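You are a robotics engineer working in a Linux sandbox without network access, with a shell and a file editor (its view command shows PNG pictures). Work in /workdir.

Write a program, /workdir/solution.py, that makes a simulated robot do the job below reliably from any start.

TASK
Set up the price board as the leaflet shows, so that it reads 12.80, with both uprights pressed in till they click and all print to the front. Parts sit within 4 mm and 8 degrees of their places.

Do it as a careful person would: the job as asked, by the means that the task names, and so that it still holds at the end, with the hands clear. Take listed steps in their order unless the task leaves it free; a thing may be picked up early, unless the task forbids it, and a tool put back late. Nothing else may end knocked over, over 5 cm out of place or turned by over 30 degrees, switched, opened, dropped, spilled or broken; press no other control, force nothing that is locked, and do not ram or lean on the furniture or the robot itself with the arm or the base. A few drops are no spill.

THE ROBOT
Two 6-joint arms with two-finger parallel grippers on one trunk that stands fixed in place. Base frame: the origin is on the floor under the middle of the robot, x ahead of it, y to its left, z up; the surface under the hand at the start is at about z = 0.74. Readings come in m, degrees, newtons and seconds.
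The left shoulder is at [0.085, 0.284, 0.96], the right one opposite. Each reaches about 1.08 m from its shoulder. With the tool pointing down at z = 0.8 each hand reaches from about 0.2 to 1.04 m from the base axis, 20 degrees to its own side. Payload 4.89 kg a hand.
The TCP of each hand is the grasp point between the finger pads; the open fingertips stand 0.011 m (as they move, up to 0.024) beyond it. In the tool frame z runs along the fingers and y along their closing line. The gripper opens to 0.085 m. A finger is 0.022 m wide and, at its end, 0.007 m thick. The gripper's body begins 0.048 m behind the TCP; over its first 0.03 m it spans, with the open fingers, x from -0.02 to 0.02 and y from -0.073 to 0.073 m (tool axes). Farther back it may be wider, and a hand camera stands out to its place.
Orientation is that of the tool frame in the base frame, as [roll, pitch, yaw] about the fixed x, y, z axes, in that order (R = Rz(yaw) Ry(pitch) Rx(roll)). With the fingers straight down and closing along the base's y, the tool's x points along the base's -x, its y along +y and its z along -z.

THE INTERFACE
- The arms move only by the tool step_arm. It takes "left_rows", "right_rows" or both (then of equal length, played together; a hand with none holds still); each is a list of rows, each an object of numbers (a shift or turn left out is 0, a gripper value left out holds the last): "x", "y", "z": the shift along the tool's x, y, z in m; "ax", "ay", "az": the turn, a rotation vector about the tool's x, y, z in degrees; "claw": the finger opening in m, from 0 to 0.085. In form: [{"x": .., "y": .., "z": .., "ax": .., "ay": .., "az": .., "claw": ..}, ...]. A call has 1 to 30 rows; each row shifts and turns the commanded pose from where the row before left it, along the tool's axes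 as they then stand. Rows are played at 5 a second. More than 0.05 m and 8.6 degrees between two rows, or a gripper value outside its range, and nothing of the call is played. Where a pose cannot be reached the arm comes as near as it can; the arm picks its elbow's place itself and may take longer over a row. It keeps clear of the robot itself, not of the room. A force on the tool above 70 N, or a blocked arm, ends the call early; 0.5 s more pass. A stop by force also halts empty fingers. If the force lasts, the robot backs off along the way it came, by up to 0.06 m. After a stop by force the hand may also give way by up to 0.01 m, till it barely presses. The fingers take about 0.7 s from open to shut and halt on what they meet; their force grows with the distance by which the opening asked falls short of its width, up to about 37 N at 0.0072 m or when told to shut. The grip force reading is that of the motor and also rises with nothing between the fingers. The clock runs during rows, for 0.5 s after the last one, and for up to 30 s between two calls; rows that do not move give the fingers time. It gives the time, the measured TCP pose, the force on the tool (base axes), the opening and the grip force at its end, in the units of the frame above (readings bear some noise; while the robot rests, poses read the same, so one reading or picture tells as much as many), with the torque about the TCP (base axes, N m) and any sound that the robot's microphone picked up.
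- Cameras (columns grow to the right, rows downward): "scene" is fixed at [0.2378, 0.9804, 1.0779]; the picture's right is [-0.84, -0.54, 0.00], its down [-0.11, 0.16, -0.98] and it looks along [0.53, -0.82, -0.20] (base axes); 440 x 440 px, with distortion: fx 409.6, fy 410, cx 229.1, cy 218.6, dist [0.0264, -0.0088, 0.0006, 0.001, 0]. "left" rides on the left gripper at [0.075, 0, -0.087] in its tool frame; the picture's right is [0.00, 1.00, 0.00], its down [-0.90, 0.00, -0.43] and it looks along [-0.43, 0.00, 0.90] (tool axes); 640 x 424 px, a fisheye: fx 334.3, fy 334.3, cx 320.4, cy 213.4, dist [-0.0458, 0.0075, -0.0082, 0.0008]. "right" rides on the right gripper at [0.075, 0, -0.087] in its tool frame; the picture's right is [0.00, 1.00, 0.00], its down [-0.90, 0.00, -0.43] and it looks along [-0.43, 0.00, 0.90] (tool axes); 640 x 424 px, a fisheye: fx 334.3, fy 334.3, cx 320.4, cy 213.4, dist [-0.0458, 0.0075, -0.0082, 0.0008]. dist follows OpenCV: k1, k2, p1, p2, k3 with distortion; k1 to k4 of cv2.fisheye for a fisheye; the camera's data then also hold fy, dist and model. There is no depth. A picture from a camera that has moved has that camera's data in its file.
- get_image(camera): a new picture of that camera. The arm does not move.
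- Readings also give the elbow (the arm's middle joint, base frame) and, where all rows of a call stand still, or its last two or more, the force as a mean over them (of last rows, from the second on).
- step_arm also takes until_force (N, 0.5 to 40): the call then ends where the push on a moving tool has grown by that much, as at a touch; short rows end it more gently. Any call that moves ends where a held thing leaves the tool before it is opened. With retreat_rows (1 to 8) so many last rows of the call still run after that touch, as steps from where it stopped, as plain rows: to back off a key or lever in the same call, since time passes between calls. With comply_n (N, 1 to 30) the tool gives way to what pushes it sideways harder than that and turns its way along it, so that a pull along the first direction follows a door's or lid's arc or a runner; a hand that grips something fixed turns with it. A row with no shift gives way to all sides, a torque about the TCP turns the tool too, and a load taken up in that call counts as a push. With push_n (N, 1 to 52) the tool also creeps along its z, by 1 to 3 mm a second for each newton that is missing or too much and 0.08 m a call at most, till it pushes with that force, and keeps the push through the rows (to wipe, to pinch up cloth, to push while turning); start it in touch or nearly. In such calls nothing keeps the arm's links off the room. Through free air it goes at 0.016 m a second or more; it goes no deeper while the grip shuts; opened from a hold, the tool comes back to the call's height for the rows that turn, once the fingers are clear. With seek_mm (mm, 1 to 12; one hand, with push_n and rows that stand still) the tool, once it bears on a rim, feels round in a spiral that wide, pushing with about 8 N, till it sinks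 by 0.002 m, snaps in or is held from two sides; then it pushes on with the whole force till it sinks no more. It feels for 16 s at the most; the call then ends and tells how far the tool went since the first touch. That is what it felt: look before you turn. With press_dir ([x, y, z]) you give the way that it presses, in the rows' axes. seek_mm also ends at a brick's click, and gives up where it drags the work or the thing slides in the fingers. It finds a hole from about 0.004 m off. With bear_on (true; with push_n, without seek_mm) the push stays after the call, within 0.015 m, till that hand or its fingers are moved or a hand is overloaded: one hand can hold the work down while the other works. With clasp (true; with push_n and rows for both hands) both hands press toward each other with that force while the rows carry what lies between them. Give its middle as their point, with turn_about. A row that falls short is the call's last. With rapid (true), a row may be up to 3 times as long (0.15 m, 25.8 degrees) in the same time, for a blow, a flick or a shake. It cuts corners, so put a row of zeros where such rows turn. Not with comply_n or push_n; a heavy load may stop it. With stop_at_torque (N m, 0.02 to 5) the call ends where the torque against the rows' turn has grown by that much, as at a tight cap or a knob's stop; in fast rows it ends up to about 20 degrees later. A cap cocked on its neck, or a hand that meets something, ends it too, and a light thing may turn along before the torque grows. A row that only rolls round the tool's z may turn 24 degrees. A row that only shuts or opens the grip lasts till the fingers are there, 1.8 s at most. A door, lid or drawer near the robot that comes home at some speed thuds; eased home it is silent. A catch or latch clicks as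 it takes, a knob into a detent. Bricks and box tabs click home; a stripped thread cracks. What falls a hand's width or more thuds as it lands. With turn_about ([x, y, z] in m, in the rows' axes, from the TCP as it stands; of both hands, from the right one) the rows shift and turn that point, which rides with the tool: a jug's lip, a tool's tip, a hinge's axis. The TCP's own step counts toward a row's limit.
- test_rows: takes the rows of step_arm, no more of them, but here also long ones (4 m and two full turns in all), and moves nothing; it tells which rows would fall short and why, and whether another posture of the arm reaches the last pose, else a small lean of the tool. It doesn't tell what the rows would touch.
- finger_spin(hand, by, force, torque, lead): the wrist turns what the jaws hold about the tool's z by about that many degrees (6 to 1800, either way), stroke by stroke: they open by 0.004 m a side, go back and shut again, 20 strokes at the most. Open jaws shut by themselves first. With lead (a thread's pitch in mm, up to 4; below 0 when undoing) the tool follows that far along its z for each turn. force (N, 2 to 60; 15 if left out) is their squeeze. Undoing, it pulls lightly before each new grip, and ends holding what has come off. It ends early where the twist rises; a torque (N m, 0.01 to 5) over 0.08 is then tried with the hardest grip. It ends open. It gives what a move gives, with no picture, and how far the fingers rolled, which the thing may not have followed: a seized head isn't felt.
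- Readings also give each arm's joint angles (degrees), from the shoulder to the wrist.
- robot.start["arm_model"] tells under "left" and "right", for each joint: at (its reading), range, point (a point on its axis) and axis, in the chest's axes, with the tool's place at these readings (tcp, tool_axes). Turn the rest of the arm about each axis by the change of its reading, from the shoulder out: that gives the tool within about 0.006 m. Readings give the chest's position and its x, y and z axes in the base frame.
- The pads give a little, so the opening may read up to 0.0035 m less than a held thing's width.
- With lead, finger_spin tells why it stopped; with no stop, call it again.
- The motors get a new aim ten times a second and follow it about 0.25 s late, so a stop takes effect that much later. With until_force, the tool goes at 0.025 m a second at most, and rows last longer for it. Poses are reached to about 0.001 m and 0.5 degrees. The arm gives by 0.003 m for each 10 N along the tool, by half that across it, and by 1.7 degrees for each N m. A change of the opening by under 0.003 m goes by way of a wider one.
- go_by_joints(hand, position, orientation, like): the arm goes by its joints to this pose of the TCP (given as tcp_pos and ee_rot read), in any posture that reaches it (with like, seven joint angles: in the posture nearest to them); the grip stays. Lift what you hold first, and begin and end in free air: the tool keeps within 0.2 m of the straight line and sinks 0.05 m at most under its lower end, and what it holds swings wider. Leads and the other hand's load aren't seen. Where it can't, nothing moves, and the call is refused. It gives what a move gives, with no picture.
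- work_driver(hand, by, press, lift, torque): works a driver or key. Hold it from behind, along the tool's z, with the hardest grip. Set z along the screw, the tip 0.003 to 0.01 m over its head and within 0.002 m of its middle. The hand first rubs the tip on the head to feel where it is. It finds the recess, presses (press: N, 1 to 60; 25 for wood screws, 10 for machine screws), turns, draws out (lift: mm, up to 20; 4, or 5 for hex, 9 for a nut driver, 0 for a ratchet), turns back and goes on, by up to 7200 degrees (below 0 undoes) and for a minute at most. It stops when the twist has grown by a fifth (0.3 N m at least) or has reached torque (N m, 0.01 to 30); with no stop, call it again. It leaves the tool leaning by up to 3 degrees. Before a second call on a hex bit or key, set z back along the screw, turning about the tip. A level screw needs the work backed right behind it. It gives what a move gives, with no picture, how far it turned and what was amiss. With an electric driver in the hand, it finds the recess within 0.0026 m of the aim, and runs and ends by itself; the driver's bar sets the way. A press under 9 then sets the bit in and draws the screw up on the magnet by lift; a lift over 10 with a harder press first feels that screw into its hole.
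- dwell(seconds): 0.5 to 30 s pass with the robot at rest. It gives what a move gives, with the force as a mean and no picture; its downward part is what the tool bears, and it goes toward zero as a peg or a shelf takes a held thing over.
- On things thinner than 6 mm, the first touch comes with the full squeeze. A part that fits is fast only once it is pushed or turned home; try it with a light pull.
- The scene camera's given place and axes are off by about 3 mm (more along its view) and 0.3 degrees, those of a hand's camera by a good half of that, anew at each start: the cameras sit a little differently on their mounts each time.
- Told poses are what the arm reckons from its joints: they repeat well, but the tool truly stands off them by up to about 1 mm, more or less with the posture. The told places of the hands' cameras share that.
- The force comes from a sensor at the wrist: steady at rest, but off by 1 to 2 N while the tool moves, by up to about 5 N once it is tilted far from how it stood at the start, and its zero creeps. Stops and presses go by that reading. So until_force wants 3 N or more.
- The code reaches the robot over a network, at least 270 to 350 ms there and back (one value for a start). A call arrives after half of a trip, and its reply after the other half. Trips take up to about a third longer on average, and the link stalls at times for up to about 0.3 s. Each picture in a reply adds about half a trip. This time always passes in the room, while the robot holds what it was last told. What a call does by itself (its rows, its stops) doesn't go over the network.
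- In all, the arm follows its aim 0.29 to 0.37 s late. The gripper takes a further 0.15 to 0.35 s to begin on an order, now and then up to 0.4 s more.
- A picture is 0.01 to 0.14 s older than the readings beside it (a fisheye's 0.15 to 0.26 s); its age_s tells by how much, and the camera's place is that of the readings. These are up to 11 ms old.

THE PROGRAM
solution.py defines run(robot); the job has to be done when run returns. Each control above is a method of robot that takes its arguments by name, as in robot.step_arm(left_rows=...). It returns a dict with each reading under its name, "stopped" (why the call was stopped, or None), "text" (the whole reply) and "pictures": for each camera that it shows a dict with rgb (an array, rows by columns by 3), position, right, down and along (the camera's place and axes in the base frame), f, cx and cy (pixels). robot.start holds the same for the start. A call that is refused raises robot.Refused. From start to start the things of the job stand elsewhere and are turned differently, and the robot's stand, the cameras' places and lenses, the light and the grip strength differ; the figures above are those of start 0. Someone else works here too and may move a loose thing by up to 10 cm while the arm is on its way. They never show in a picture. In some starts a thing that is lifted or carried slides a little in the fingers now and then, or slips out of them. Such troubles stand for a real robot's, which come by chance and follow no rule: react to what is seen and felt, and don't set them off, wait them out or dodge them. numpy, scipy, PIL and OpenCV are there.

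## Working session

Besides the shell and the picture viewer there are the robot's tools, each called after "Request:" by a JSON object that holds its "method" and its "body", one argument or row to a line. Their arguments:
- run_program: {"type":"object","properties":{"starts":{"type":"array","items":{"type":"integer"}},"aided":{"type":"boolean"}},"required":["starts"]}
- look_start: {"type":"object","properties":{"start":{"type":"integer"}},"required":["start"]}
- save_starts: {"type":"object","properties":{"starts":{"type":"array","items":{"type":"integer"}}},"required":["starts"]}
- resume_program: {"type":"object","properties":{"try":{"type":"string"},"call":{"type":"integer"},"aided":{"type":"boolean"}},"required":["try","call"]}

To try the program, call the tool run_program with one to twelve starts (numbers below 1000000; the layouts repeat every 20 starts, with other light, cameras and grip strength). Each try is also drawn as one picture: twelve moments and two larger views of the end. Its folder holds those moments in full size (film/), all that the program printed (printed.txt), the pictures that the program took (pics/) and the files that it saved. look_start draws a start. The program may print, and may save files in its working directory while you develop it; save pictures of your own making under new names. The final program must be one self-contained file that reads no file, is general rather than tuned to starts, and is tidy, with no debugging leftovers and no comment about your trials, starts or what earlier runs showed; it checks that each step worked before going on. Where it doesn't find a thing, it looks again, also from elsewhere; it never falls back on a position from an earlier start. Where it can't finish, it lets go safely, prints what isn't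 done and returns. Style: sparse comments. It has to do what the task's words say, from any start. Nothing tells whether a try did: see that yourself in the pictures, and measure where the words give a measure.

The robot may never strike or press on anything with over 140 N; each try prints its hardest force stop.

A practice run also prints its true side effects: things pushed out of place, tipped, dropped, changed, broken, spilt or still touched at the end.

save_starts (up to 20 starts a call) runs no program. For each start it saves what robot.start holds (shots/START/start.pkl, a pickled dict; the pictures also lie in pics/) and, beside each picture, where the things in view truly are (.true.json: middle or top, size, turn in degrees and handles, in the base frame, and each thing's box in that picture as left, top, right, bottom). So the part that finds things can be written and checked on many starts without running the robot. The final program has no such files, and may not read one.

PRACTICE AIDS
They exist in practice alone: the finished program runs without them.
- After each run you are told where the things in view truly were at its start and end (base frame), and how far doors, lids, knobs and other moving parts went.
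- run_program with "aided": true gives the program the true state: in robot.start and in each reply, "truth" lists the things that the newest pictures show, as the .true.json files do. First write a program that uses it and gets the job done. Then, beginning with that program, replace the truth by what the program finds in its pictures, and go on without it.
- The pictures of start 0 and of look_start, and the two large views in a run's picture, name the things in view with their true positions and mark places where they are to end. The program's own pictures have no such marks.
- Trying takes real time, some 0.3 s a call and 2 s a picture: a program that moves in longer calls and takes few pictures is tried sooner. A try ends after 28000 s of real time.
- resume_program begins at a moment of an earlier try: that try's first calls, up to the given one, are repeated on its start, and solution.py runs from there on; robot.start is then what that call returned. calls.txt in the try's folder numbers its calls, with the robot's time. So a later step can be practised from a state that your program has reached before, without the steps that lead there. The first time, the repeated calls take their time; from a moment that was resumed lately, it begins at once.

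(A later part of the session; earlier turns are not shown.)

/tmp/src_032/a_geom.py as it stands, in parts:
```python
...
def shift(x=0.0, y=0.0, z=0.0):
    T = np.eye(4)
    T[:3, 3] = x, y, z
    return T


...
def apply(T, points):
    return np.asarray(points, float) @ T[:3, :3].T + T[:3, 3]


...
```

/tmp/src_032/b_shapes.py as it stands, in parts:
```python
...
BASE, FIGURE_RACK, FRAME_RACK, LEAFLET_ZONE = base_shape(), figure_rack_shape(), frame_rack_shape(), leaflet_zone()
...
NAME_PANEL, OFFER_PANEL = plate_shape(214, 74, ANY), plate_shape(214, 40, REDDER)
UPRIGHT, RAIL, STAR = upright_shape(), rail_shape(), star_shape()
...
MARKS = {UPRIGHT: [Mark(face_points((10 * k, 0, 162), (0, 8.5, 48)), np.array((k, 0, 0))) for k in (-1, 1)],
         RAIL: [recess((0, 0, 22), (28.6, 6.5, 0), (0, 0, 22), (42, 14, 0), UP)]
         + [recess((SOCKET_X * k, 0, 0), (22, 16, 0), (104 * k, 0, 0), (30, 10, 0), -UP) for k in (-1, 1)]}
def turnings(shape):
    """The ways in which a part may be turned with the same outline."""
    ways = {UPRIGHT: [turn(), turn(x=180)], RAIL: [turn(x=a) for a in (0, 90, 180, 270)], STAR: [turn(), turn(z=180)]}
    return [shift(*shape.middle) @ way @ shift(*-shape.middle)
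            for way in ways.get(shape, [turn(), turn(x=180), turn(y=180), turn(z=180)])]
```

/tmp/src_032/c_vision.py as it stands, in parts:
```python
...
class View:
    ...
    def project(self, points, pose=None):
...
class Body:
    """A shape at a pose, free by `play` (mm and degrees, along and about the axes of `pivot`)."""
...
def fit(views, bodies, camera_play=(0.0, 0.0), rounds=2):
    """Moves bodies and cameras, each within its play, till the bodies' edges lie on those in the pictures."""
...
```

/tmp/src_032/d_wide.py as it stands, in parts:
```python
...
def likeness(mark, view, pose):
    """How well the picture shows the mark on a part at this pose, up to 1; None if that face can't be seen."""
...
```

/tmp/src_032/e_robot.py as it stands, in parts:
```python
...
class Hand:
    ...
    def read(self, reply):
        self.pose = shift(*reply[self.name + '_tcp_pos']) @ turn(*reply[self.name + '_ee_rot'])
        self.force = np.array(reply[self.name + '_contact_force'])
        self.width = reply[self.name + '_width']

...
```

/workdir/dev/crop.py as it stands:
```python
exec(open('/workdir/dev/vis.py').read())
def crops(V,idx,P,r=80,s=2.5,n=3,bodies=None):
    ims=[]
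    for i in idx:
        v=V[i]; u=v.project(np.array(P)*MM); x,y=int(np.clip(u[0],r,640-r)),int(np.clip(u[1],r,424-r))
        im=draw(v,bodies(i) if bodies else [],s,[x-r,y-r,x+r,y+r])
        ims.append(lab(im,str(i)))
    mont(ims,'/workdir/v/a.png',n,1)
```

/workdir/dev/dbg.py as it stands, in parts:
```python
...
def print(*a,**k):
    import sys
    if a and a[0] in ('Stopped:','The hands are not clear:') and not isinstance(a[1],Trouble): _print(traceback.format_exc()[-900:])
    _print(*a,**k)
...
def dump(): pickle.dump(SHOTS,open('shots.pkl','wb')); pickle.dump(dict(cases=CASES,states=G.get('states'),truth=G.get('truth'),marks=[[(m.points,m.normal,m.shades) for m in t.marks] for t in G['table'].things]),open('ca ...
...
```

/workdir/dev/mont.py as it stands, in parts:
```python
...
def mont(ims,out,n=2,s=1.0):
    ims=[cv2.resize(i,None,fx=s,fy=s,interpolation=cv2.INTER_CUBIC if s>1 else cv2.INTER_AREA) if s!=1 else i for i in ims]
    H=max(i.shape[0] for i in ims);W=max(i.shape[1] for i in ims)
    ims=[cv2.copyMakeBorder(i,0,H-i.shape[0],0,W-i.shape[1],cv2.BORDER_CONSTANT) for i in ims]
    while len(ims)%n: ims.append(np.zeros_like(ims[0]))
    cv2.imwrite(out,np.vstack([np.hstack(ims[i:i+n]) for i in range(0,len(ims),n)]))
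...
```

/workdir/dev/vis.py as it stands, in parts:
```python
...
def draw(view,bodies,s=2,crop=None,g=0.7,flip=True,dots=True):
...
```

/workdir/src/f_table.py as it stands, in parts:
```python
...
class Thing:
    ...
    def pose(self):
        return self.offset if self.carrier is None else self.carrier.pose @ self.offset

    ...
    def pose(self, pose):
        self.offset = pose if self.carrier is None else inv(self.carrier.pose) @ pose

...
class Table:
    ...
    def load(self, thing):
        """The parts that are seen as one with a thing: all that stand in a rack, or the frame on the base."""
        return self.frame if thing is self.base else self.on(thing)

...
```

```bash
cd /workdir && cat src/d_wide.py; sed -n 120,283p src/b_shapes.py
```

```text
# ---------------------------------------------------------------- wide searches for a part that has slid or fallen

def depth_map(view, solids):
    """The distance to the nearest of the (pose, shape) solids at each pixel; infinite where there is none."""
    h, w = view.rgb.shape[:2]
    rays = view.rays(np.stack(np.meshgrid(np.arange(0.5, w, 2), np.arange(0.5, h, 2)), -1)).reshape(-1, 3)
    depth = np.full(len(rays), np.inf, np.float32)
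    for pose, shape in solids:
        eye, local = apply(inv(pose), view.pose[:3, 3]), rays @ pose[:3, :3] + 1e-12
        for box in shape.boxes - eye:
            middle, radius = box.mean(0), np.linalg.norm(box[1] - box[0]) / 2
            limit = middle @ middle - radius ** 2
            near = np.flatnonzero(local @ middle > (np.sqrt(limit) if limit > 0 else -np.inf))
            t = box[:, None] / local[near]
            enter, leave = t.min(0).max(1), t.max(0).min(1)
            hit = (enter < leave) & (enter > 0)
            depth[near[hit]] = np.minimum(depth[near[hit]], enter[hit])
    return cv2.resize(depth.reshape(h // 2, w // 2), (w, h), interpolation=cv2.INTER_NEAREST)


class Probe:
    """A view with the distance to what is known at each pixel."""

    def __init__(self, view, solids):
        self.view, self.eye = view, view.pose[:3, 3]
        self.depth = depth_map(view, view.screens + list(solids))

    def pixels(self, points, slack=0.004):
        """Row and column of each point, and whether it can be seen."""
        uv = self.view.project(points)
        u, v = np.moveaxis(np.clip(np.round(uv), 0, np.array(self.depth.shape[::-1]) - 1).astype(int), -1, 0)
        in_front = np.linalg.norm(points - self.eye, axis=-1) < self.depth[v, u] + slack
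        return uv, (v, u), self.view.inside(uv) & in_front


def carry(poses, vectors, w=1):
    """Points (w = 1) or directions (w = 0) as they lie at each of the poses."""
    return vectors @ poses[:, :3, :3].transpose(0, 2, 1) + w * poses[:, None, :3, 3]


def random_turns(count, rng):
    poses = np.tile(np.eye(4), (count, 1, 1))
    poses[:, :3, :3] = Rotation.from_quat(rng.normal(size=(count, 4))).as_matrix()
    return poses


def scatter(poses, spread, pivot, rng):
    """Each pose shifted and turned about the pivot at random (mm and degrees)."""
    v = rng.normal(size=(len(poses), 6)) * spread * np.repeat([MM, DEG], 3)
    moves = np.tile(np.eye(4), (len(poses), 1, 1))
    moves[:, :3, :3], moves[:, :3, 3] = Rotation.from_rotvec(v[:, 3:]).as_matrix(), v[:, :3]
    return poses @ shift(*pivot) @ moves @ shift(*-pivot)


def climb(score, poses, spread, pivot, keep=40, laps=10, tries=20):
    """The best poses climb the score by shrinking random steps. Returns scores and poses, best first."""
    rng = np.random.default_rng(0)
    scores = np.concatenate([score(poses[i:i + 1000]) for i in range(0, len(poses), 1000)])
    for lap in range(laps):
        order = np.argsort(-scores)[:keep if lap < laps // 2 else max(keep // 3, 1)]
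        scores, poses = scores[order], poses[order]
        trials = scatter(np.repeat(poses, tries, axis=0), np.multiply(spread, 0.8 ** lap), pivot, rng)
        results = score(trials).reshape(-1, tries)
        best = results.argmax(1) + tries * np.arange(len(poses))
        better = results.max(1) > scores
        scores[better], poses[better] = results.max(1)[better], trials[best][better]
    order = np.argsort(-scores)
    return scores[order], poses[order]


def edge_scorer(probes, shape, blur=1.4):
    """A function that rates poses by how much of the shape's outline lies on edges in the pictures."""
    lengths = np.linalg.norm(shape.edges[:, 1] - shape.edges[:, 0], axis=1)
    counts = np.clip(np.round(lengths / 0.006), 1, 10).astype(int)
    edge = np.repeat(np.arange(len(counts)), counts)
    along = np.concatenate([(np.arange(n) + 0.5) / n for n in counts])[:, None]
    ways = (shape.edges[:, 1] - shape.edges[:, 0])[edge]
    points, steps = shape.edges[edge, 0] + along * ways, ways / counts[edge, None]
    inwards, firsts, slopes = 0.3 * MM * shape.inward[edge], np.cumsum(counts) - counts, []
    for probe in probes:
        smooth = cv2.GaussianBlur(probe.view.rgb, (0, 0), blur)
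        level = 25 + cv2.GaussianBlur(smooth.mean(2), (0, 0), 8)
        slopes.append(np.stack(np.gradient(smooth, axis=(1, 0)), -1) / level[..., None, None])

    def score(poses):
        world, total = carry(poses, points), np.zeros(len(poses))
        for probe, slope in zip(probes, slopes):
            uv, index, seen = probe.pixels(world)
            to_eye = np.einsum('nji,nj->ni', poses[:, :3, :3], probe.eye - poses[:, :3, 3])[:, None] - points
            facing = np.einsum('mfc,nmc->nmf', shape.faces[edge], to_eye)
            way, inward = (probe.view.project(world + carry(poses, v, 0)) - uv for v in (0.1 * steps, inwards))
            length = np.linalg.norm(way, axis=-1) + 1e-9
            way /= length[..., None]
            normal = way[..., ::-1] * [-1, 1]
            normal *= np.sign((normal * inward).sum(-1) + 1e-12)[..., None]
            across, lengthwise = (np.einsum('nmcd,nmd->nmc', slope[index], v) for v in (normal, way))
            tinted = shape.tints[edge].any(1) & ~(facing > 0).all(-1)
            contrast = np.where(tinted, (across * shape.tints[edge]).sum(-1), np.abs(across).mean(-1))
            contrast = np.maximum(contrast - 1.5 * np.abs(lengthwise).mean(-1), 0)
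            weight = 10 * length * (seen & (facing >= 0).any(-1))
            shown, worth = (np.add.reduceat(v, firsts, axis=1) for v in (weight, weight * contrast / (contrast + 0.02)))
            total += (np.sqrt(shown) * (worth / (shown + 1e-9) - 0.4)).sum(1)
        return total
    return score


def print_scorer(probes, marks, near):
    """A function that rates poses round `near` by how well the pictures show the printed marks, up to 1 for each."""
    rng, samples = np.random.default_rng(0), []
    for mark in marks:
        points = rng.choice(mark.points, 200)
        kernel = np.exp(-0.5 * (cdist(points, mark.points) / 0.002) ** 2)
        samples.append((points, mark.normal, kernel @ mark.shades / kernel.sum(1, keepdims=True)))
    blurs = [0.0023 * probe.view.focal[0] / np.linalg.norm(near[:3, 3] - probe.eye) for probe in probes]
    images = [np.log(cv2.GaussianBlur(probe.view.rgb, (0, 0), blur) + 15) for probe, blur in zip(probes, blurs)]

    def score(poses):
        total = np.zeros(len(poses))
        for (probe, image), (points, normal, wanted) in lattice(zip(probes, images), samples):
            to_eye = probe.eye - carry(poses, points.mean(0)[None])[:, 0]
            facing = dot(poses[:, :3, :3] @ normal, to_eye) > 0.3 * np.linalg.norm(to_eye, axis=1)
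            _, index, seen = probe.pixels(carry(poses[facing], points))
            weight = np.sqrt(seen / np.maximum(seen.sum(1, keepdims=True), 1))[..., None]
            shading = np.linalg.qr(weight * (points + normal))[0]
            a, b = (v - shading @ (shading.transpose(0, 2, 1) @ v) for v in (weight * wanted, weight * image[index]))
            aa, ab, bb = (dot(u, v).sum(1) for u, v in ((a, a), (a, b), (b, b)))
            total[facing] += seen.mean(1) * np.maximum(ab, 0) ** 2 / ((aa + 0.02) * (bb + 0.09 * aa + 1e-6))
        return total
    return score


def part_scorer(probes, part, near):
    """A function that rates a part's poses round `near` by its outline and its print."""
    edges, prints = edge_scorer(probes, part.shape), print_scorer(probes, part.prints(), near)
    ways = turnings(part.shape) if part.lost or part.sightings is not None else [np.eye(4)]
    return lambda poses: edges(poses) + 40 * np.max([prints(poses @ way) for way in ways], axis=0)


def slide_search(probes, part):
    """The pose of a held part that may have slid and turned between the pads."""
    rng, tool, centre = np.random.default_rng(0), part.carrier.pose, np.zeros(3)
    looks = part_scorer(probes, part, part.pose)

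    def score(tools):
        poses = tools @ part.offset
        palm, pads = part.shape.distance(carry(inv(poses) @ tool, np.array([(0, 0, -0.044), (0, 0, 0.006)]))).T
        return looks(poses) - 100 * ((palm < 0) | (pads > 0.02))

    down = tool[:3, :3] @ (-tool[2, :3] * (1, 0, 1))
    drops = np.array([shift(*down * drop) @ tool for drop in np.linspace(0, sag(tool, part.pose, part.shape), 800)])
    starts = np.vstack([tool[None], scatter(drops, (3, 0, 3, 0, 3, 0), centre, rng)]
                       + [scatter(np.tile(tool, (2000, 1, 1)), spread, centre, rng)
                          for spread in ((12, 0, 16, 0, 14, 0), (130 * part.shape.size.max(), 0, 12, 0, 4, 0))])
    return climb(score, starts, (4, 0.4, 4, 0, 3, 0), centre, keep=24)[1][0] @ part.offset


def covered(view, pose, shape):
    """1 at the pixels on and next to the shape at this pose, else 0."""
    return cv2.dilate(np.isfinite(depth_map(view, [(pose, shape)])).astype(np.float32), np.ones((7, 7)))


def change_map(probe, before, table, vacated):
    """From -1 where a picture is as before to 1 where it has changed; 0 where the part or its shadow was before."""
    view, (pose, shape) = probe.view, vacated
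    h, w = view.rgb.shape[:2]
    rays = view.rays(np.stack(np.meshgrid(np.arange(w), np.arange(h)), -1))
    depth = np.minimum(probe.depth, np.clip((table - probe.eye[2]) / np.minimum(rays[..., 2], -1e-3), 0, 2))
    spots = probe.eye + rays * depth[..., None]
    old = before.sample(before.project(spots))
    new, old = (np.log(cv2.GaussianBlur(np.maximum(image, 0), (0, 0), 1.0) + 15) for image in (view.rgb, old))
    new -= np.median((new - old)[::4, ::4], axis=(0, 1))
    square = np.ones((3, 3))
    step = np.maximum(new - cv2.dilate(old, square), 0) - np.maximum(cv2.erode(old, square) - new, 0)
    light, grey = step.mean(2), ramp(np.ptp(step, axis=2), 0.14, 0.07)
    shadow = grey * ramp(light, -0.8, -0.6) * (light < 0)
    near = shape.distance(apply(inv(pose), spots)) < 0.07
    lifted = ramp(np.ptp(step, axis=2) - 0.4 * light, 0.1, 0.04) * (light > 0) * near
    changed = ramp(np.abs(step).max(2), 0.025, 0.11) * (1 - 0.35 * shadow - 0.5 * lifted)
    return ((2 * changed - 1) * (1 - covered(view, pose, shape))).astype(np.float32)


def region_scorer(probes, changes, shape):
    """A function that rates poses by how much of the shape falls on what has changed: about 1 for each view."""
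    points, normals, areas = shape.patches(max(0.008, shape.size.max() / 18))
    areas = areas / np.prod(np.sort(shape.size)[1:]) * 0.5 ** 2

    def score(poses):
        world, ways, total = carry(poses, points), carry(poses, normals, 0), np.zeros(len(poses))
        for probe, change in zip(probes, changes):
            _, index, seen = probe.pixels(world)
            to_eye = probe.eye - world
            cover = areas * np.maximum((ways * to_eye).sum(-1), 0) / np.linalg.norm(to_eye, axis=-1) ** 3
            total += (cover * seen * change[index]).sum(1)
        return total
    return score


def fallen_poses(probes, changes, shape, table, allowed, rng, count=6000):
    """Random poses of the shape, most of them lying flat, at spots that have changed in several views."""
    spots = [np.zeros((0, 3))]
    smooth = [cv2.blur(change, (5, 5)) for change in changes]
    for probe, change in zip(probes, smooth):
        pixels = np.argwhere(change > 0.1)[:, ::-1]
        if len(pixels):
            rays = probe.view.rays(rng.choice(pixels, 6000))
            heights = np.minimum(rng.exponential(rng.choice((0.015, 0.1), len(rays))), 0.3)
            spots.append(probe.eye + rays * ((table + heights - probe.eye[2]) / np.minimum(rays[:, 2], -0.1))[:, None])
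    spots = np.vstack(spots)
    spots = spots[allowed(spots)]
    if not len(spots):
        return np.zeros((0, 4, 4))
    votes = sum(change[index] * seen for change, (_, index, seen) in zip(smooth, (p.pixels(spots) for p in probes)))
    spots = spots[np.argsort(-votes)[:1500]]
    sides = [T for T in Rotation.create_group('O').as_matrix() if np.abs(T[2]) @ shape.size < 0.03]
    lying = Rotation.from_rotvec(np.outer(rng.uniform(0, 2 * np.pi, count), UP)).as_matrix() @ rng.choice(sides, count)
    poses = random_turns(count, rng)
    poses[::2, :3, :3] = lying[::2]
    inner = shape.middle + shape.size * rng.uniform(-0.4, 0.4, (count, 3))
    poses[:, :3, 3] = rng.choice(spots, count) - np.einsum('nij,nj->ni', poses[:, :3, :3], inner)
    return poses


def support_scorer(solids, shape, table):
    """A function that gives, for poses of the shape, minus the mm by which it floats or sinks into something."""
    points = shape.skin[np.linspace(0, len(shape.skin) - 1, 60).astype(int)]
    points = np.vstack([points] + [lattice(*box.T) for box in shape.boxes])

    def score(poses):
        world = carry(poses, points)
        least = world[..., 2].min(1) - table
        for pose, solid in solids:
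            least = np.minimum(least, solid.distance(apply(inv(pose), world)).min(1))
        return -np.maximum(np.abs(least / MM - 0.5) - 1, 0)
    return score


def shades(view, points):
    """The log colours at these points, smoothed over about a millimetre."""
    blur = 1.2 * MM * view.focal[0] / np.linalg.norm(points.reshape(-1, 3).mean(0) - view.pose[:3, 3])
    return np.log(np.maximum(view.sample(view.project(points), cv2.GaussianBlur(view.rgb, (0, 0), blur)), 0) + 15)


def likeness(mark, view, pose):
    """How well the picture shows the mark on a part at this pose, up to 1; None if that face can't be seen."""
    to_eye = apply(inv(pose), view.pose[:3, 3]) - mark.points.mean(0)
    seen = view.clear(apply(pose, mark.points))
    if mark.normal @ to_eye < 0.4 * np.linalg.norm(to_eye) or seen.mean() < 0.5:
        return None
    points, size = mark.points[seen], np.ptp(mark.points, axis=0)
    waves = np.array(lattice(*[np.arange(1 + int(s / 0.01)) / max(s, MM) for s in size]))
    shading = np.cos(np.pi * waves * (points - mark.points.min(0))[:, None]).prod(2)
    detail = np.linalg.pinv(shading, 1e-3)
    slips = np.array(lattice(*[(0,) if k else (-2, -1, 0, 1, 2) for k in mark.normal])) * MM
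    found = shades(view, apply(pose, points + slips[:, None]))
    found = found - shading @ (detail @ found)
    if mark.shades is None:
        return 1 - 0.03 / (found.std((1, 2)).min() + 0.03)
    wanted = mark.shades[seen] - shading @ (detail @ mark.shades[seen])
    spread = wanted.std() * np.hypot(found.std((1, 2)), 0.3 * wanted.std())
    return max(((wanted * found).mean((1, 2)) / (spread + 1e-9)).max(), 0.0)

def span(middle, size):
    return middle - size / 2, middle + size / 2


def tip_depth(width):
    """How far the fingertips stand beyond the TCP."""
    return np.sqrt(0.057 ** 2 - (width / 2 - 0.006) ** 2) - 0.0327


def sag(tool, pose, shape):
    """How far a held part could slide down and still be in the fingers."""
    return np.clip(apply(pose, shape.skin)[:, 2].max() - apply(tool, (0, 0, 0.024))[2], 0, 0.11)


@functools.lru_cache(None)
def gripper_shape(width):
    half, tip = width / MM / 2, tip_depth(width) / MM
    s = Shape().solid((-39, 39), (-44, 44), (-250, -92)).solid((-22, 22), (-74, 74), (-100, -47))
    s.solid((38, 95), (-20, 20), (-125, -81)).solid((-56, -30), (-17, 17), (-122, -81))
    for side in (-1, 1):
        s.solid((-11.5, 11.5), (side * half, side * (half + 9)), (tip - 22, tip + 0.5))
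        s.solid((-11.5, 11.5), (side * half, side * (half + 15)), (tip - 45, tip - 12))
        s.solid((-20, 20), (side * (half * 0.6 + 1), side * (half + 36)), (-50, tip - 36))
    return s


def open_fingers_shape():
    s = Shape()
    for k in (-1, 1):
        s.edge((10.6, k * 44.45, -26.6), (10.6, k * 44.45, 10.1), (0, k, 0), LIGHTER)
        s.edge((10.6, k * 49.7, -26.6), (10.6, k * 49.7, -2), (0, -k, 0), LIGHTER)
        s.edge((10.6, k * 44.45, -26.6), (10.6, k * 49.7, -26.6), (0, 0, 1), LIGHTER)
        s.edge((10.6, k * 42.6, 10.1), (10.6, k * 49.7, 10.1), (0, 0, -1), DARKER)
        s.edge((10.6, k * 42.6, 10.1), (-10.6, k * 42.6, 10.1), (0, 0, -1), DARKER)
        s.edge((-10.6, k * 42.6, 10.1), (-10.6, k * 42.6, -26.6), (0, k, 0), DARKER)
    return s


PLATE_TOP, STRIP_Y, STRIP_TOP = 14, -40, 34
SLOTS = (-98.2, -52.1, 4.1, 50.2, 98.2)
SOCKET_X, SOCKET_Y, SOCKET_TOP, GROOVE_FOOT = 112.2, 35.4, 42, 68
RACK_PLACES = [(x, y) for y in (-110.3, -20.3, 69.7) for x in (-66, 0, 66)]


def base_shape():
    s = Shape().solid(span(0, 266), span(0, 126), (0, PLATE_TOP - 0.5)).rect(span(0, 270), span(0, 129.8), 11.5, DARKER)
    s.box(span(0, 250.5), span(STRIP_Y, 18.2), (PLATE_TOP, STRIP_TOP), REDDER)
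    s.box(span(-24, 9.1), span(STRIP_Y, 4.1), (STRIP_TOP, 48), YELLOWER, foot=False)
    for x in SLOTS:
        s.rect(span(x, 43.6), span(STRIP_Y, 7), STRIP_TOP, DARKER)
    for x in (-SOCKET_X, SOCKET_X):
        s.box(span(x, 36), span(SOCKET_Y, 30), (PLATE_TOP, SOCKET_TOP), foot=False)
        s.rect(span(x, 24.6), span(SOCKET_Y, 18.3), SOCKET_TOP, DARKER)
    return s


def plate_shape(width, height, tint):
    return Shape().box(span(0, width), span(0, 4), (0, height), tint)


def upright_shape():
    s = Shape().box(span(0, 20), span(0, 14), (2, 198), top=False)
    for k in (-1, 1):
        s.edge((-8.7, 6.7 * k, 199), (8.7, 6.7 * k, 199), faces=((0, k, 0), (0, 0, 1)))
        for y in (-2.3, 2.3):
            s.edge((10 * k, y, GROOVE_FOOT), (10 * k, y, 188), (0, -y, 0), DARKER, ((k, 0, 0), (-k, 0, 0)))
    return s


def rail_shape():
    return Shape().box(span(0, 256), span(0, 24), (0, 22)).rect(span(0, 28.6), span(0, 6.5), 22, DARKER)


def star_shape():
    s = Shape().box(span(0, 24), span(0, 3), (0, 24), ORANGER, top=False)
    s.solid(span(0, 48), span(0, 3), (30, 82)).solid(span(0, 69), span(0, 3), span(56, 4))
    rim = [np.array([r * np.cos(k * np.pi / 14), 0, r * np.sin(k * np.pi / 14)])
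           for k, r in zip(range(-4, 19), itertools.cycle((35.5, 30)))]
    for a, b in zip(rim, rim[1:]):
        inward = np.cross((0, -1, 0), b - a)
        s.edge(a + (0, 0, 56), b + (0, 0, 56), inward / np.linalg.norm(inward), ORANGER)
    return s


def figure_rack_shape():
    s = Shape().rect(span(0, 220), span(0, 280), 8).solid(span(0, 216), span(0, 276), (0, 6))
    for x, y in RACK_PLACES[1::3]:
        s.box(span(x, 188), span(y, 17), (8, 24), foot=False)
    return s


def frame_rack_shape():
    s = Shape().rect(span(0, 280), span(0, 290), 8, BLUER).solid(span(0, 276), span(0, 286), (0, 7))
    s.box(span(0, 160), span(107, 32), (8, 34), foot=False)
    for x, y in itertools.product((-70, 70), (-45, 30)):
        s.solid(span(x, 22), span(y, 16), (8, 22))
    return s


def rim_shape(width, depth):
    s = Shape()
    for k in (-1, 1):
        s.solid(span(k * (width / 2 - 2), 3), span(0, depth - 1), (0, 11))
        s.solid(span(0, width - 1), span(k * (depth / 2 - 2), 3), (0, 11))
    return s


def leaflet_zone():
    """Where the leaflet may stand, from the figure rack."""
    s = Shape()
    for step in range(4):
        s.solid(span(0, 460), (200 + 35 * step, 450), (80 * step, 80 * step + 70))
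    return s


def arc(x, z, radius_x, radius_z, first=0, last=360):
    return [(x + radius_x * np.cos(a), z + radius_z * np.sin(a)) for a in np.linspace(first, last, 24) * DEG]


STROKES = {'0': [arc(0, 42, 11, 17.5)],
           '1': [[(-7, 52), (3, 59), (3, 25)]],
           '2': [arc(0, 50, 10, 9.5, 165, -30) + [(-10, 26), (11, 26)]],
           '4': [[(6, 25), (6, 59), (-11, 35), (13, 35)]],
           '7': [[(-11, 58), (11, 58), (-3, 25)]],
           '8': [arc(0, 51, 9.5, 8.5), arc(0, 34.5, 11, 10)]}

BASE, FIGURE_RACK, FRAME_RACK, LEAFLET_ZONE = base_shape(), figure_rack_shape(), frame_rack_shape(), leaflet_zone()
TILE, UNIT = plate_shape(40, 66, YELLOWER), plate_shape(40, 66, ANY)
NAME_PANEL, OFFER_PANEL = plate_shape(214, 74, ANY), plate_shape(214, 40, REDDER)
UPRIGHT, RAIL, STAR = upright_shape(), rail_shape(), star_shape()
FIGURE_RIM, FRAME_RIM = rim_shape(220, 280), rim_shape(280, 290)


@dataclasses.dataclass
class Mark:
    """Print or a recess that tells which way a part is turned: points on a face, and their log colours.
    A shiny groove has no colours of its own; it shows by not being plain."""
    points: np.ndarray
    normal: np.ndarray
    shades: np.ndarray = None


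def face_points(middle, size):
    return np.array(lattice(*[np.linspace(*span(m, s), 1 + int(s / 1.2)) for m, s in zip(middle, size)])) * MM


def recess(middle, size, patch_middle, patch_size, normal):
    """A dark hollow, looked for in a patch that lies well inside the face."""
    points = face_points(patch_middle, patch_size)
    inside = np.all(np.abs(points / MM - middle) <= np.divide(size, 2) + 0.01, axis=1)
    return Mark(points, normal, np.outer(inside, [-0.3] * 3))


MARKS = {UPRIGHT: [Mark(face_points((10 * k, 0, 162), (0, 8.5, 48)), np.array((k, 0, 0))) for k in (-1, 1)],
         RAIL: [recess((0, 0, 22), (28.6, 6.5, 0), (0, 0, 22), (42, 14, 0), UP)]
         + [recess((SOCKET_X * k, 0, 0), (22, 16, 0), (104 * k, 0, 0), (30, 10, 0), -UP) for k in (-1, 1)]}


def turnings(shape):
    """The ways in which a part may be turned with the same outline."""
    ways = {UPRIGHT: [turn(), turn(x=180)], RAIL: [turn(x=a) for a in (0, 90, 180, 270)], STAR: [turn(), turn(z=180)]}
    return [shift(*shape.middle) @ way @ shift(*-shape.middle)
            for way in ways.get(shape, [turn(), turn(x=180), turn(y=180), turn(z=180)])]
```

```bash
cd /workdir && export OMP_NUM_THREADS=1 OPENBLAS_NUM_THREADS=1; cat > /tmp/a.py <<'EOF'
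exec(open('/workdir/dev/crop.py').read())
V=load(33,214); C=pickle.load(open('/workdir/runs/033_start214/cases.pkl','rb'))
c=C['cases'][0]; print(c['tries'][0][0]); P=c['pose']
ims=[]
for i in c['tries'][0][0]:
    v=V[i]; s=3
    im=draw(v,[Body(UPRIGHT,P)],s,None,flip=False)
    for w,col in zip(turnings(UPRIGHT),((0,255,255),(255,255,0))):
        for m in MARKS[UPRIGHT]:
            l=likeness(m,v,P@w); print(i,l)
            if l is not None:
                uv=v.project(apply(P@w,m.points[[0,len(m.points)-1]]))
                for u in uv: cv2.circle(im,tuple(int(x) for x in (u+0.5)*s),3,col,1)
    uv=v.project(apply(P,UPRIGHT.skin)); a=np.maximum(uv.min(0)-25,0)*s; b=(uv.max(0)+25)*s
    raw=draw(v,[],s,None,flip=False)
    for x in (im,raw): ims.append(lab(np.ascontiguousarray(x[int(a[1]):int(b[1]),int(a[0]):int(b[0])]),str(i)))
mont(ims,'/workdir/v/a.png',2,1)
EOF
python3 /tmp/a.py
```

```text
[99, 100, 101]
99 0.8445940912536245
99 None
99 0.7690219258129206
99 None
100 None
100 None
100 0.7025912535021293
100 None
101 None
101 None
101 None
101 0.689829344916914
```

View /workdir/v/a.png

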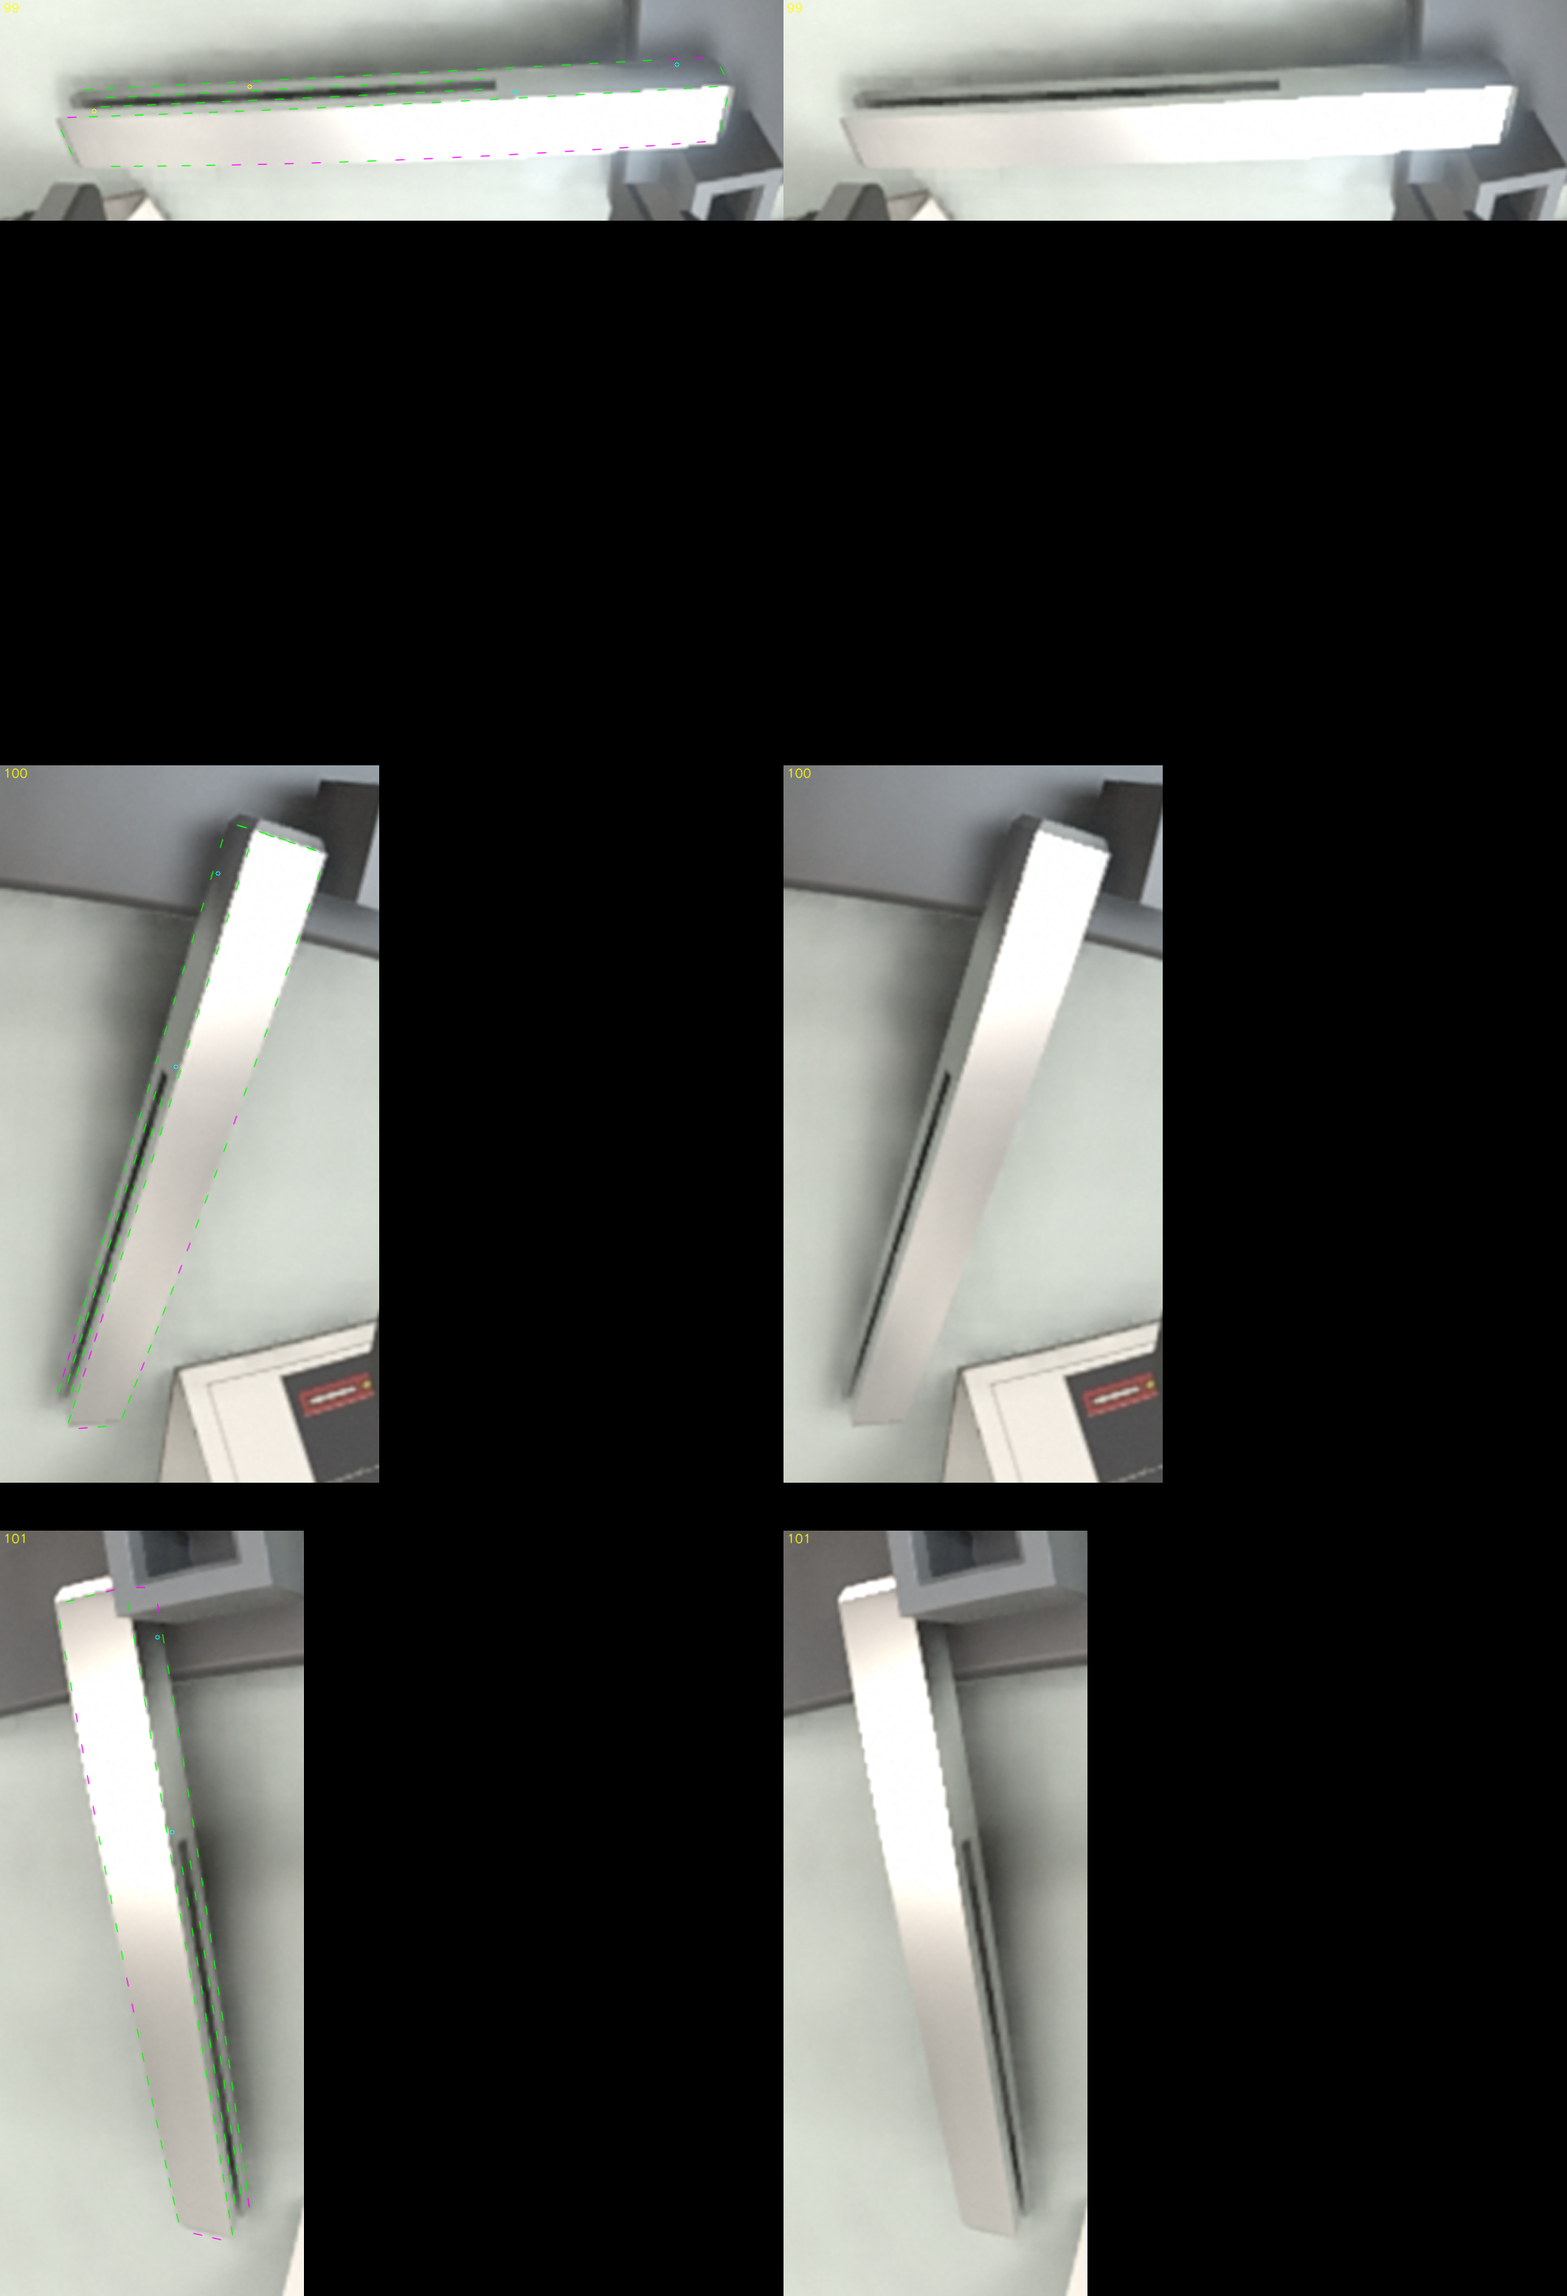

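```bash
cd /workdir && export OMP_NUM_THREADS=1 OPENBLAS_NUM_THREADS=1; ls runs/*/shots.pkl | wc -l; cat > /tmp/a.py <<'EOF'
import pickle,glob
for f in sorted(glob.glob('/workdir/runs/*/cases.pkl')):
    C=pickle.load(open(f,'rb'))
    if not isinstance(C,dict): continue
    u=[(c['first'],len(c['tries']),'pose' in c) for c in C['cases'] if c['name']=='upright']
    if u: print(f.split('/')[-2],u)
EOF
python3 /tmp/a.py; cat src/c_vision.py
```

```text
82
016_start3 [(112, 1, True), (137, 1, True)]
016_start4 [(149, 1, True), (165, 1, True)]
026_start108 [(95, 1, True)]
033_start214 [(95, 1, True)]


# ---------------------------------------------------------------- pictures and edge fitting

class View:
    """A picture with its camera. `screens` are (pose, shape) pairs that hide what lies behind them."""

    def __init__(self, picture, pose=None, screens=()):
        self.rgb = picture['rgb'].astype(np.float32)
        self.focal = np.array([picture['f'], picture.get('fy', picture['f'])])
        self.centre = np.array([picture['cx'], picture['cy']])
        self.dist = np.asarray(picture.get('dist', np.zeros(5)), float)
        self.fisheye = picture.get('model') == 'fisheye'
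        self.pose = camera_pose(picture) if pose is None else pose
        self.screens = list(screens)

    def project(self, points, pose=None):
        q = apply(inv(self.pose if pose is None else pose), points)
        r = np.hypot(q[..., 0], q[..., 1]) + 1e-12
        angle = np.arctan2(r, q[..., 2])
        k = self.dist
        if self.fisheye:
            a = np.minimum(angle, 1.3) ** 2
            rho = angle * (1 + a * (k[0] + a * (k[1] + a * (k[2] + a * k[3]))))
        else:
            t = np.tan(np.minimum(angle, 1.0))
            rho = t * (1 + t * t * (k[0] + t * t * k[1]))
        return self.centre + self.focal * q[..., :2] * (rho / r)[..., None]

    def inside(self, uv, margin=4):
        h, w = self.rgb.shape[:2]
        ok = (uv[..., 0] > margin) & (uv[..., 0] < w - margin) & (uv[..., 1] > margin) & (uv[..., 1] < h - margin)
        return ok & (np.linalg.norm((uv - self.centre) / self.focal, axis=-1) < 0.94)

    def rays(self, uv):
        """Unit directions (base frame) of these pixels."""
        angles = np.linspace(0, 1.25 if self.fisheye else 0.95, 400)
        radii = self.project(np.c_[np.sin(angles), 0 * angles, np.cos(angles)], np.eye(4))[:, 0] - self.centre[0]
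        d = (uv - self.centre) / self.focal
        r = np.linalg.norm(d, axis=-1, keepdims=True) + 1e-9
        angle = np.interp(r, radii / self.focal[0], angles)
        return np.concatenate([d / r * np.sin(angle), np.cos(angle)], -1) @ self.pose[:3, :3].T

    def sample(self, uv, image=None):
        image = self.rgb if image is None else image
        flat = uv.reshape(-1, 2).astype(np.float32)
        grid = np.pad(flat, ((0, -len(flat) % 512), (0, 0))).reshape(-1, 512, 2)
        out = cv2.remap(image, grid, None, cv2.INTER_CUBIC, borderMode=cv2.BORDER_REPLICATE)
        return out.reshape((-1,) + image.shape[2:])[:len(flat)].reshape(uv.shape[:-1] + image.shape[2:])

    def clear(self, points, others=()):
        """Which points are in the picture with nothing known in front of them."""
        ok = self.inside(self.project(points))
        for pose, shape in self.screens + list(others):
            ok[ok] = ~shape.hides(apply(inv(pose), self.pose[:3, 3]), apply(inv(pose), points[ok]))
        return ok


def camera_pose(picture):
    T = shift(*picture['position'])
    T[:3, :3] = Rotation.from_matrix(np.array([picture[k] for k in ('right', 'down', 'along')]).T).as_matrix()
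    return T


class Body:
    """A shape at a pose, free by `play` (mm and degrees, along and about the axes of `pivot`)."""

    def __init__(self, shape, pose, play=(0,) * 6, pivot=np.eye(4), reach=8):
        self.shape, self.pose, self.pivot, self.reach = shape, pose, pivot, reach
        self.play = np.array(play, float) * np.repeat([MM, DEG], 3)
        self.match = 0.0
        self.seen = 0

    def moved(self, v):
        return self.pose @ self.pivot @ twist(v) @ inv(self.pivot)


class Trace:
    """Short pieces of a body's edges in one view, with the picture's contrast across each piece."""
    STEP = 0.5

    def __init__(self, view, body, others, reach):
        self.view, self.body = view, body
        shape = body.shape
        ends = apply(body.pose, shape.edges)
        pixels = np.linalg.norm(np.diff(view.project(ends), axis=1)[:, 0], axis=1)
        count = np.where(pixels > 6, np.clip(np.round(pixels / 12), 1, 30), 0).astype(int)
        self.edge = np.repeat(np.arange(len(ends)), count)
        index = np.arange(len(self.edge)) - np.repeat(np.cumsum(count) - count, count)
        trim = np.minimum(2.0 / np.maximum(pixels, 1), 0.3)[self.edge, None]
        along = trim + (1 - 2 * trim) * (index[:, None] + np.linspace(0.1, 0.9, 5)) / count[self.edge, None]
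        a, b = shape.edges[self.edge, 0, None], shape.edges[self.edge, 1, None]
        local = a + (b - a) * along[..., None]
        world = apply(body.pose, local)
        ok = view.clear(world[:, ::2].reshape(-1, 3), others).reshape(-1, 3).all(1)
        self.edge, self.local = self.edge[ok], local[ok, 2]
        self.size = len(self.edge)
        if not self.size:
            return
        uv = view.project(world[ok])
        tangent = uv[:, -1] - uv[:, 0]
        self.normal = tangent[:, ::-1] * [-1, 1] / np.linalg.norm(tangent, axis=1, keepdims=True)
        self.uv = uv[:, 2]
        self.offsets = np.arange(-reach - 3, reach + 3.01, self.STEP)
        across = self.offsets[:, None] * self.normal[:, None, None, :]
        profile = view.sample(uv[:, :, None, :] + across).mean(1)
        slope = gaussian_filter1d(profile, 0.7 / self.STEP, axis=1, order=1, mode='nearest') / self.STEP
        level = 25 + gaussian_filter1d(profile.mean(2), 12 / self.STEP, axis=1, mode='nearest')
        to_eye = apply(inv(body.pose), view.pose[:3, 3]) - self.local
        crease = (np.einsum('mfc,mc->mf', shape.faces[self.edge], to_eye) > 0).all(1)
        tint = shape.tints[self.edge] * ~crease[:, None]
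        inward = view.project(apply(body.pose, self.local + 0.3 * MM * shape.inward[self.edge])) - self.uv
        signed = np.einsum('mtc,mc->mt', slope, tint) * np.sign((inward * self.normal).sum(1))[:, None]
        grey = slope.mean(2, keepdims=True)
        plain = np.linalg.norm(grey + 1.5 * (slope - grey), axis=2) / np.sqrt(3)
        self.contrast = np.where(tint.any(1)[:, None], np.maximum(signed, 0), plain) / level
        self.worth = self.contrast / (self.contrast + 0.04)
        self.expected = np.zeros(self.size)

    def score(self, moves):
        """Mean worth of the pieces for each row of pixel moves along their normals."""
        i = np.clip(np.round((moves - self.offsets[0]) / self.STEP).astype(int), 0, len(self.offsets) - 1)
        return self.worth[np.arange(self.size), i].mean(-1)

    def align(self, reach, swing):
        """Best slide and turn of the whole outline in the picture."""
        steps = np.arange(-reach, reach + 0.01, 1.0)
        arm = self.uv - self.uv.mean(0)
        spin = arm[:, 0] * self.normal[:, 1] - arm[:, 1] * self.normal[:, 0]
        spin /= max(np.abs(spin).max(), 1.0)
        grid = np.array(list(itertools.product(steps, steps, np.arange(-swing, swing + 0.01, 1.0))))
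        moves = grid @ np.c_[self.normal, spin].T
        self.expected = moves[np.argmax(self.score(moves) - 0.03 * (grid ** 2).sum(1) / max(reach, 1) ** 2)]

    def peaks(self, width):
        """The edge nearest to where each piece is expected, and its weight."""
        c = self.contrast
        top = np.zeros_like(c, bool)
        top[:, 1:-1] = (c[:, 1:-1] > c[:, :-2]) & (c[:, 1:-1] >= c[:, 2:])
        merit = top * self.worth * np.exp(-0.5 * ((self.offsets - self.expected[:, None]) / width) ** 2)
        i = np.clip(merit.argmax(1), 1, len(self.offsets) - 2)
        m = np.arange(self.size)
        left, mid, right = c[m, i - 1], c[m, i], c[m, i + 1]
        fine = np.clip(0.5 * (right - left) / np.maximum(2 * mid - left - right, 1e-9), -0.5, 0.5)
        weight = np.where((merit[m, i] > 0.03) & (mid > 0.012), self.worth[m, i], 0.0)
        return self.offsets[i] + fine * self.STEP, weight


def fit(views, bodies, camera_play=(0.0, 0.0), rounds=2):
    """Moves bodies and cameras, each within its play, till the bodies' edges lie on those in the pictures."""
    items = list(bodies) + list(views)
    play = np.concatenate([b.play for b in bodies] + [np.repeat(np.multiply(camera_play, [MM, DEG]), 3)] * len(views))
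    prior = np.diag(np.ones(len(play)))
    total = np.zeros(len(play))
    for lap in range(rounds):
        solids = [(b.pose, b.shape) for b in bodies]
        traces = [Trace(v, b, solids, 2 * b.reach if lap == 0 else 3)
                  for v in views for b in bodies if len(b.shape.edges)]
        traces = [t for t in traces if t.size >= 3]
        if not traces:
            break
        blocks = []
        for t in traces:
            if lap == 0:
                t.align(t.body.reach, t.body.reach // 2 if t.body.play[3:].max() > 0.5 * DEG else 0)
            J = np.zeros((t.size, len(play)))
            world = apply(t.body.pose, t.local)
            for k, e in enumerate(np.eye(6) * 1e-5):
                J[:, 6 * items.index(t.body) + k] = \
                    ((t.view.project(apply(t.body.moved(e), t.local)) - t.uv) * t.normal).sum(1)
                J[:, 6 * items.index(t.view) + k] = \
                    ((t.view.project(world, t.view.pose @ twist(e)) - t.uv) * t.normal).sum(1)
            blocks.append(J * play / 1e-5)
        J = np.vstack(blocks)
        for width in (2.0, 1.5, 1.0, 0.8) if lap == 0 else (1.2, 0.9, 0.7):
            found, weight = map(np.concatenate, zip(*[t.peaks(width) for t in traces]))
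            miss = found - np.concatenate([t.expected for t in traces])
            for _ in range(3):
                w = weight / (1 + (miss / (0.6 * width)) ** 2) / 0.7 ** 2
                normal = J.T @ (J * w[:, None]) + prior
                x = np.linalg.solve(normal, J.T @ (w * found) - total)
                miss = found - J @ x
            for t, block in zip(traces, blocks):
                t.expected = block @ x
        total += x
        good = np.split((np.abs(miss) < 1.0) & (weight > 0.3), np.cumsum([t.size for t in traces])[:-1])
        for b in bodies:
            own = np.concatenate([g for t, g in zip(traces, good) if t.body is b] + [np.zeros(0, bool)])
            b.seen, b.match = int(own.sum()), own.sum() / max(len(own), 1)
        for item, v in zip(items, (x * play).reshape(-1, 6)):
            item.pose = item.moved(v) if isinstance(item, Body) else item.pose @ twist(v)
```

```bash
cd /workdir && export OMP_NUM_THREADS=1 OPENBLAS_NUM_THREADS=1; cat > dev/updata.py <<'EOF'
exec(open('/workdir/dev/crop.py').read())
import copy
out=[]; rng=np.random.default_rng(0)
files=sorted(glob.glob('/workdir/runs/0[123]*/cases.pkl'))[int(sys.argv[1])::2]
SH={'base':BASE,'top rail':RAIL,'upright':UPRIGHT,'name panel':NAME_PANEL,'offer panel':OFFER_PANEL,'frame rack':FRAME_RACK,'star':STAR}
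def add(v,P,solids,key,kind):
    b=Body(UPRIGHT,P,(1.5,1.5,1.5,1,1,1),shift(*UPRIGHT.middle),reach=4); w=copy.copy(v); w.screens=v.screens+solids
    if not any(likeness(m,w,P@t) is not None for t in turnings(UPRIGHT) for m in MARKS[UPRIGHT]): return
    if kind!='fall':
        fit([w],[b]); 
        if b.match<0.7 or b.seen<25: return
        P=b.pose
    w.rgb=w.rgb.astype(np.uint8)
    uv=w.project(apply(P,UPRIGHT.skin)); a=np.clip(uv.min(0)-20,0,[640,424]).astype(int); c=np.clip(uv.max(0)+20,0,[640,424]).astype(int)
    out.append(dict(key=key,kind=kind,P=P,crop=(a,c),im=w.rgb[a[1]:c[1],a[0]:c[0]].copy(),focal=w.focal,centre=w.centre,dist=w.dist,pose=w.pose,tools=v.s['tools'],things=v.s['things'],solids=[(T,[k for k,s in SH.items() if s is S][0]) for T,S in solids]))
for f in files:
    name=f.split('/')[-2]; run=int(name[:3]); st=name.split('start')[1]
    C=pickle.load(open(f,'rb'))
    if not isinstance(C,dict): continue
    try: V=load(run,st)
    except Exception: continue
    fell=[c for c in C['cases'] if c['name']=='upright']
    for c in fell:
        for nos,_,P in c['tries']:
            for i in nos: add(V[i],P,[(p,SH[n]) for n,p,_ in V[i].s['things'] if p is not None and n in SH],(name,i),'fall')
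    for i,v in enumerate(V):
        held=v.s['tag']=='held upright'
        if not held and rng.random()>0.25: continue
        if fell and not held: continue
        for k,(n,p,c) in enumerate(v.s['things']):
            if n=='upright' and p is not None and np.linalg.norm(apply(p,UPRIGHT.middle)-v.pose[:3,3])<0.38 and (not held or c in('left','right')):
                add(v,p,[(q,SH[m]) for j,(m,q,_) in enumerate(v.s['things']) if q is not None and m in SH and j!=k],(name,i),'held' if held else 'stand')
    print(name,len(out),flush=True)
pickle.dump(out,open('/tmp/updata%s.pkl'%sys.argv[1],'wb'))
EOF
(timeout 560 python3 dev/updata.py 0 > /tmp/u0.txt 2>&1 &); timeout 560 python3 dev/updata.py 1 > /tmp/u1.txt 2>&1; sleep 15; tail -n 3 /tmp/u0.txt /tmp/u1.txt
```

```text
==> /tmp/u0.txt <==
026_start115 103
026_start139 108
027_start28 116

==> /tmp/u1.txt <==
012_start0 0
013_start0 7
014_start0 11bash: 11495 Killed                     timeout 560 python3 dev/updata.py 1 > /tmp/u1.txt 2>&1
```

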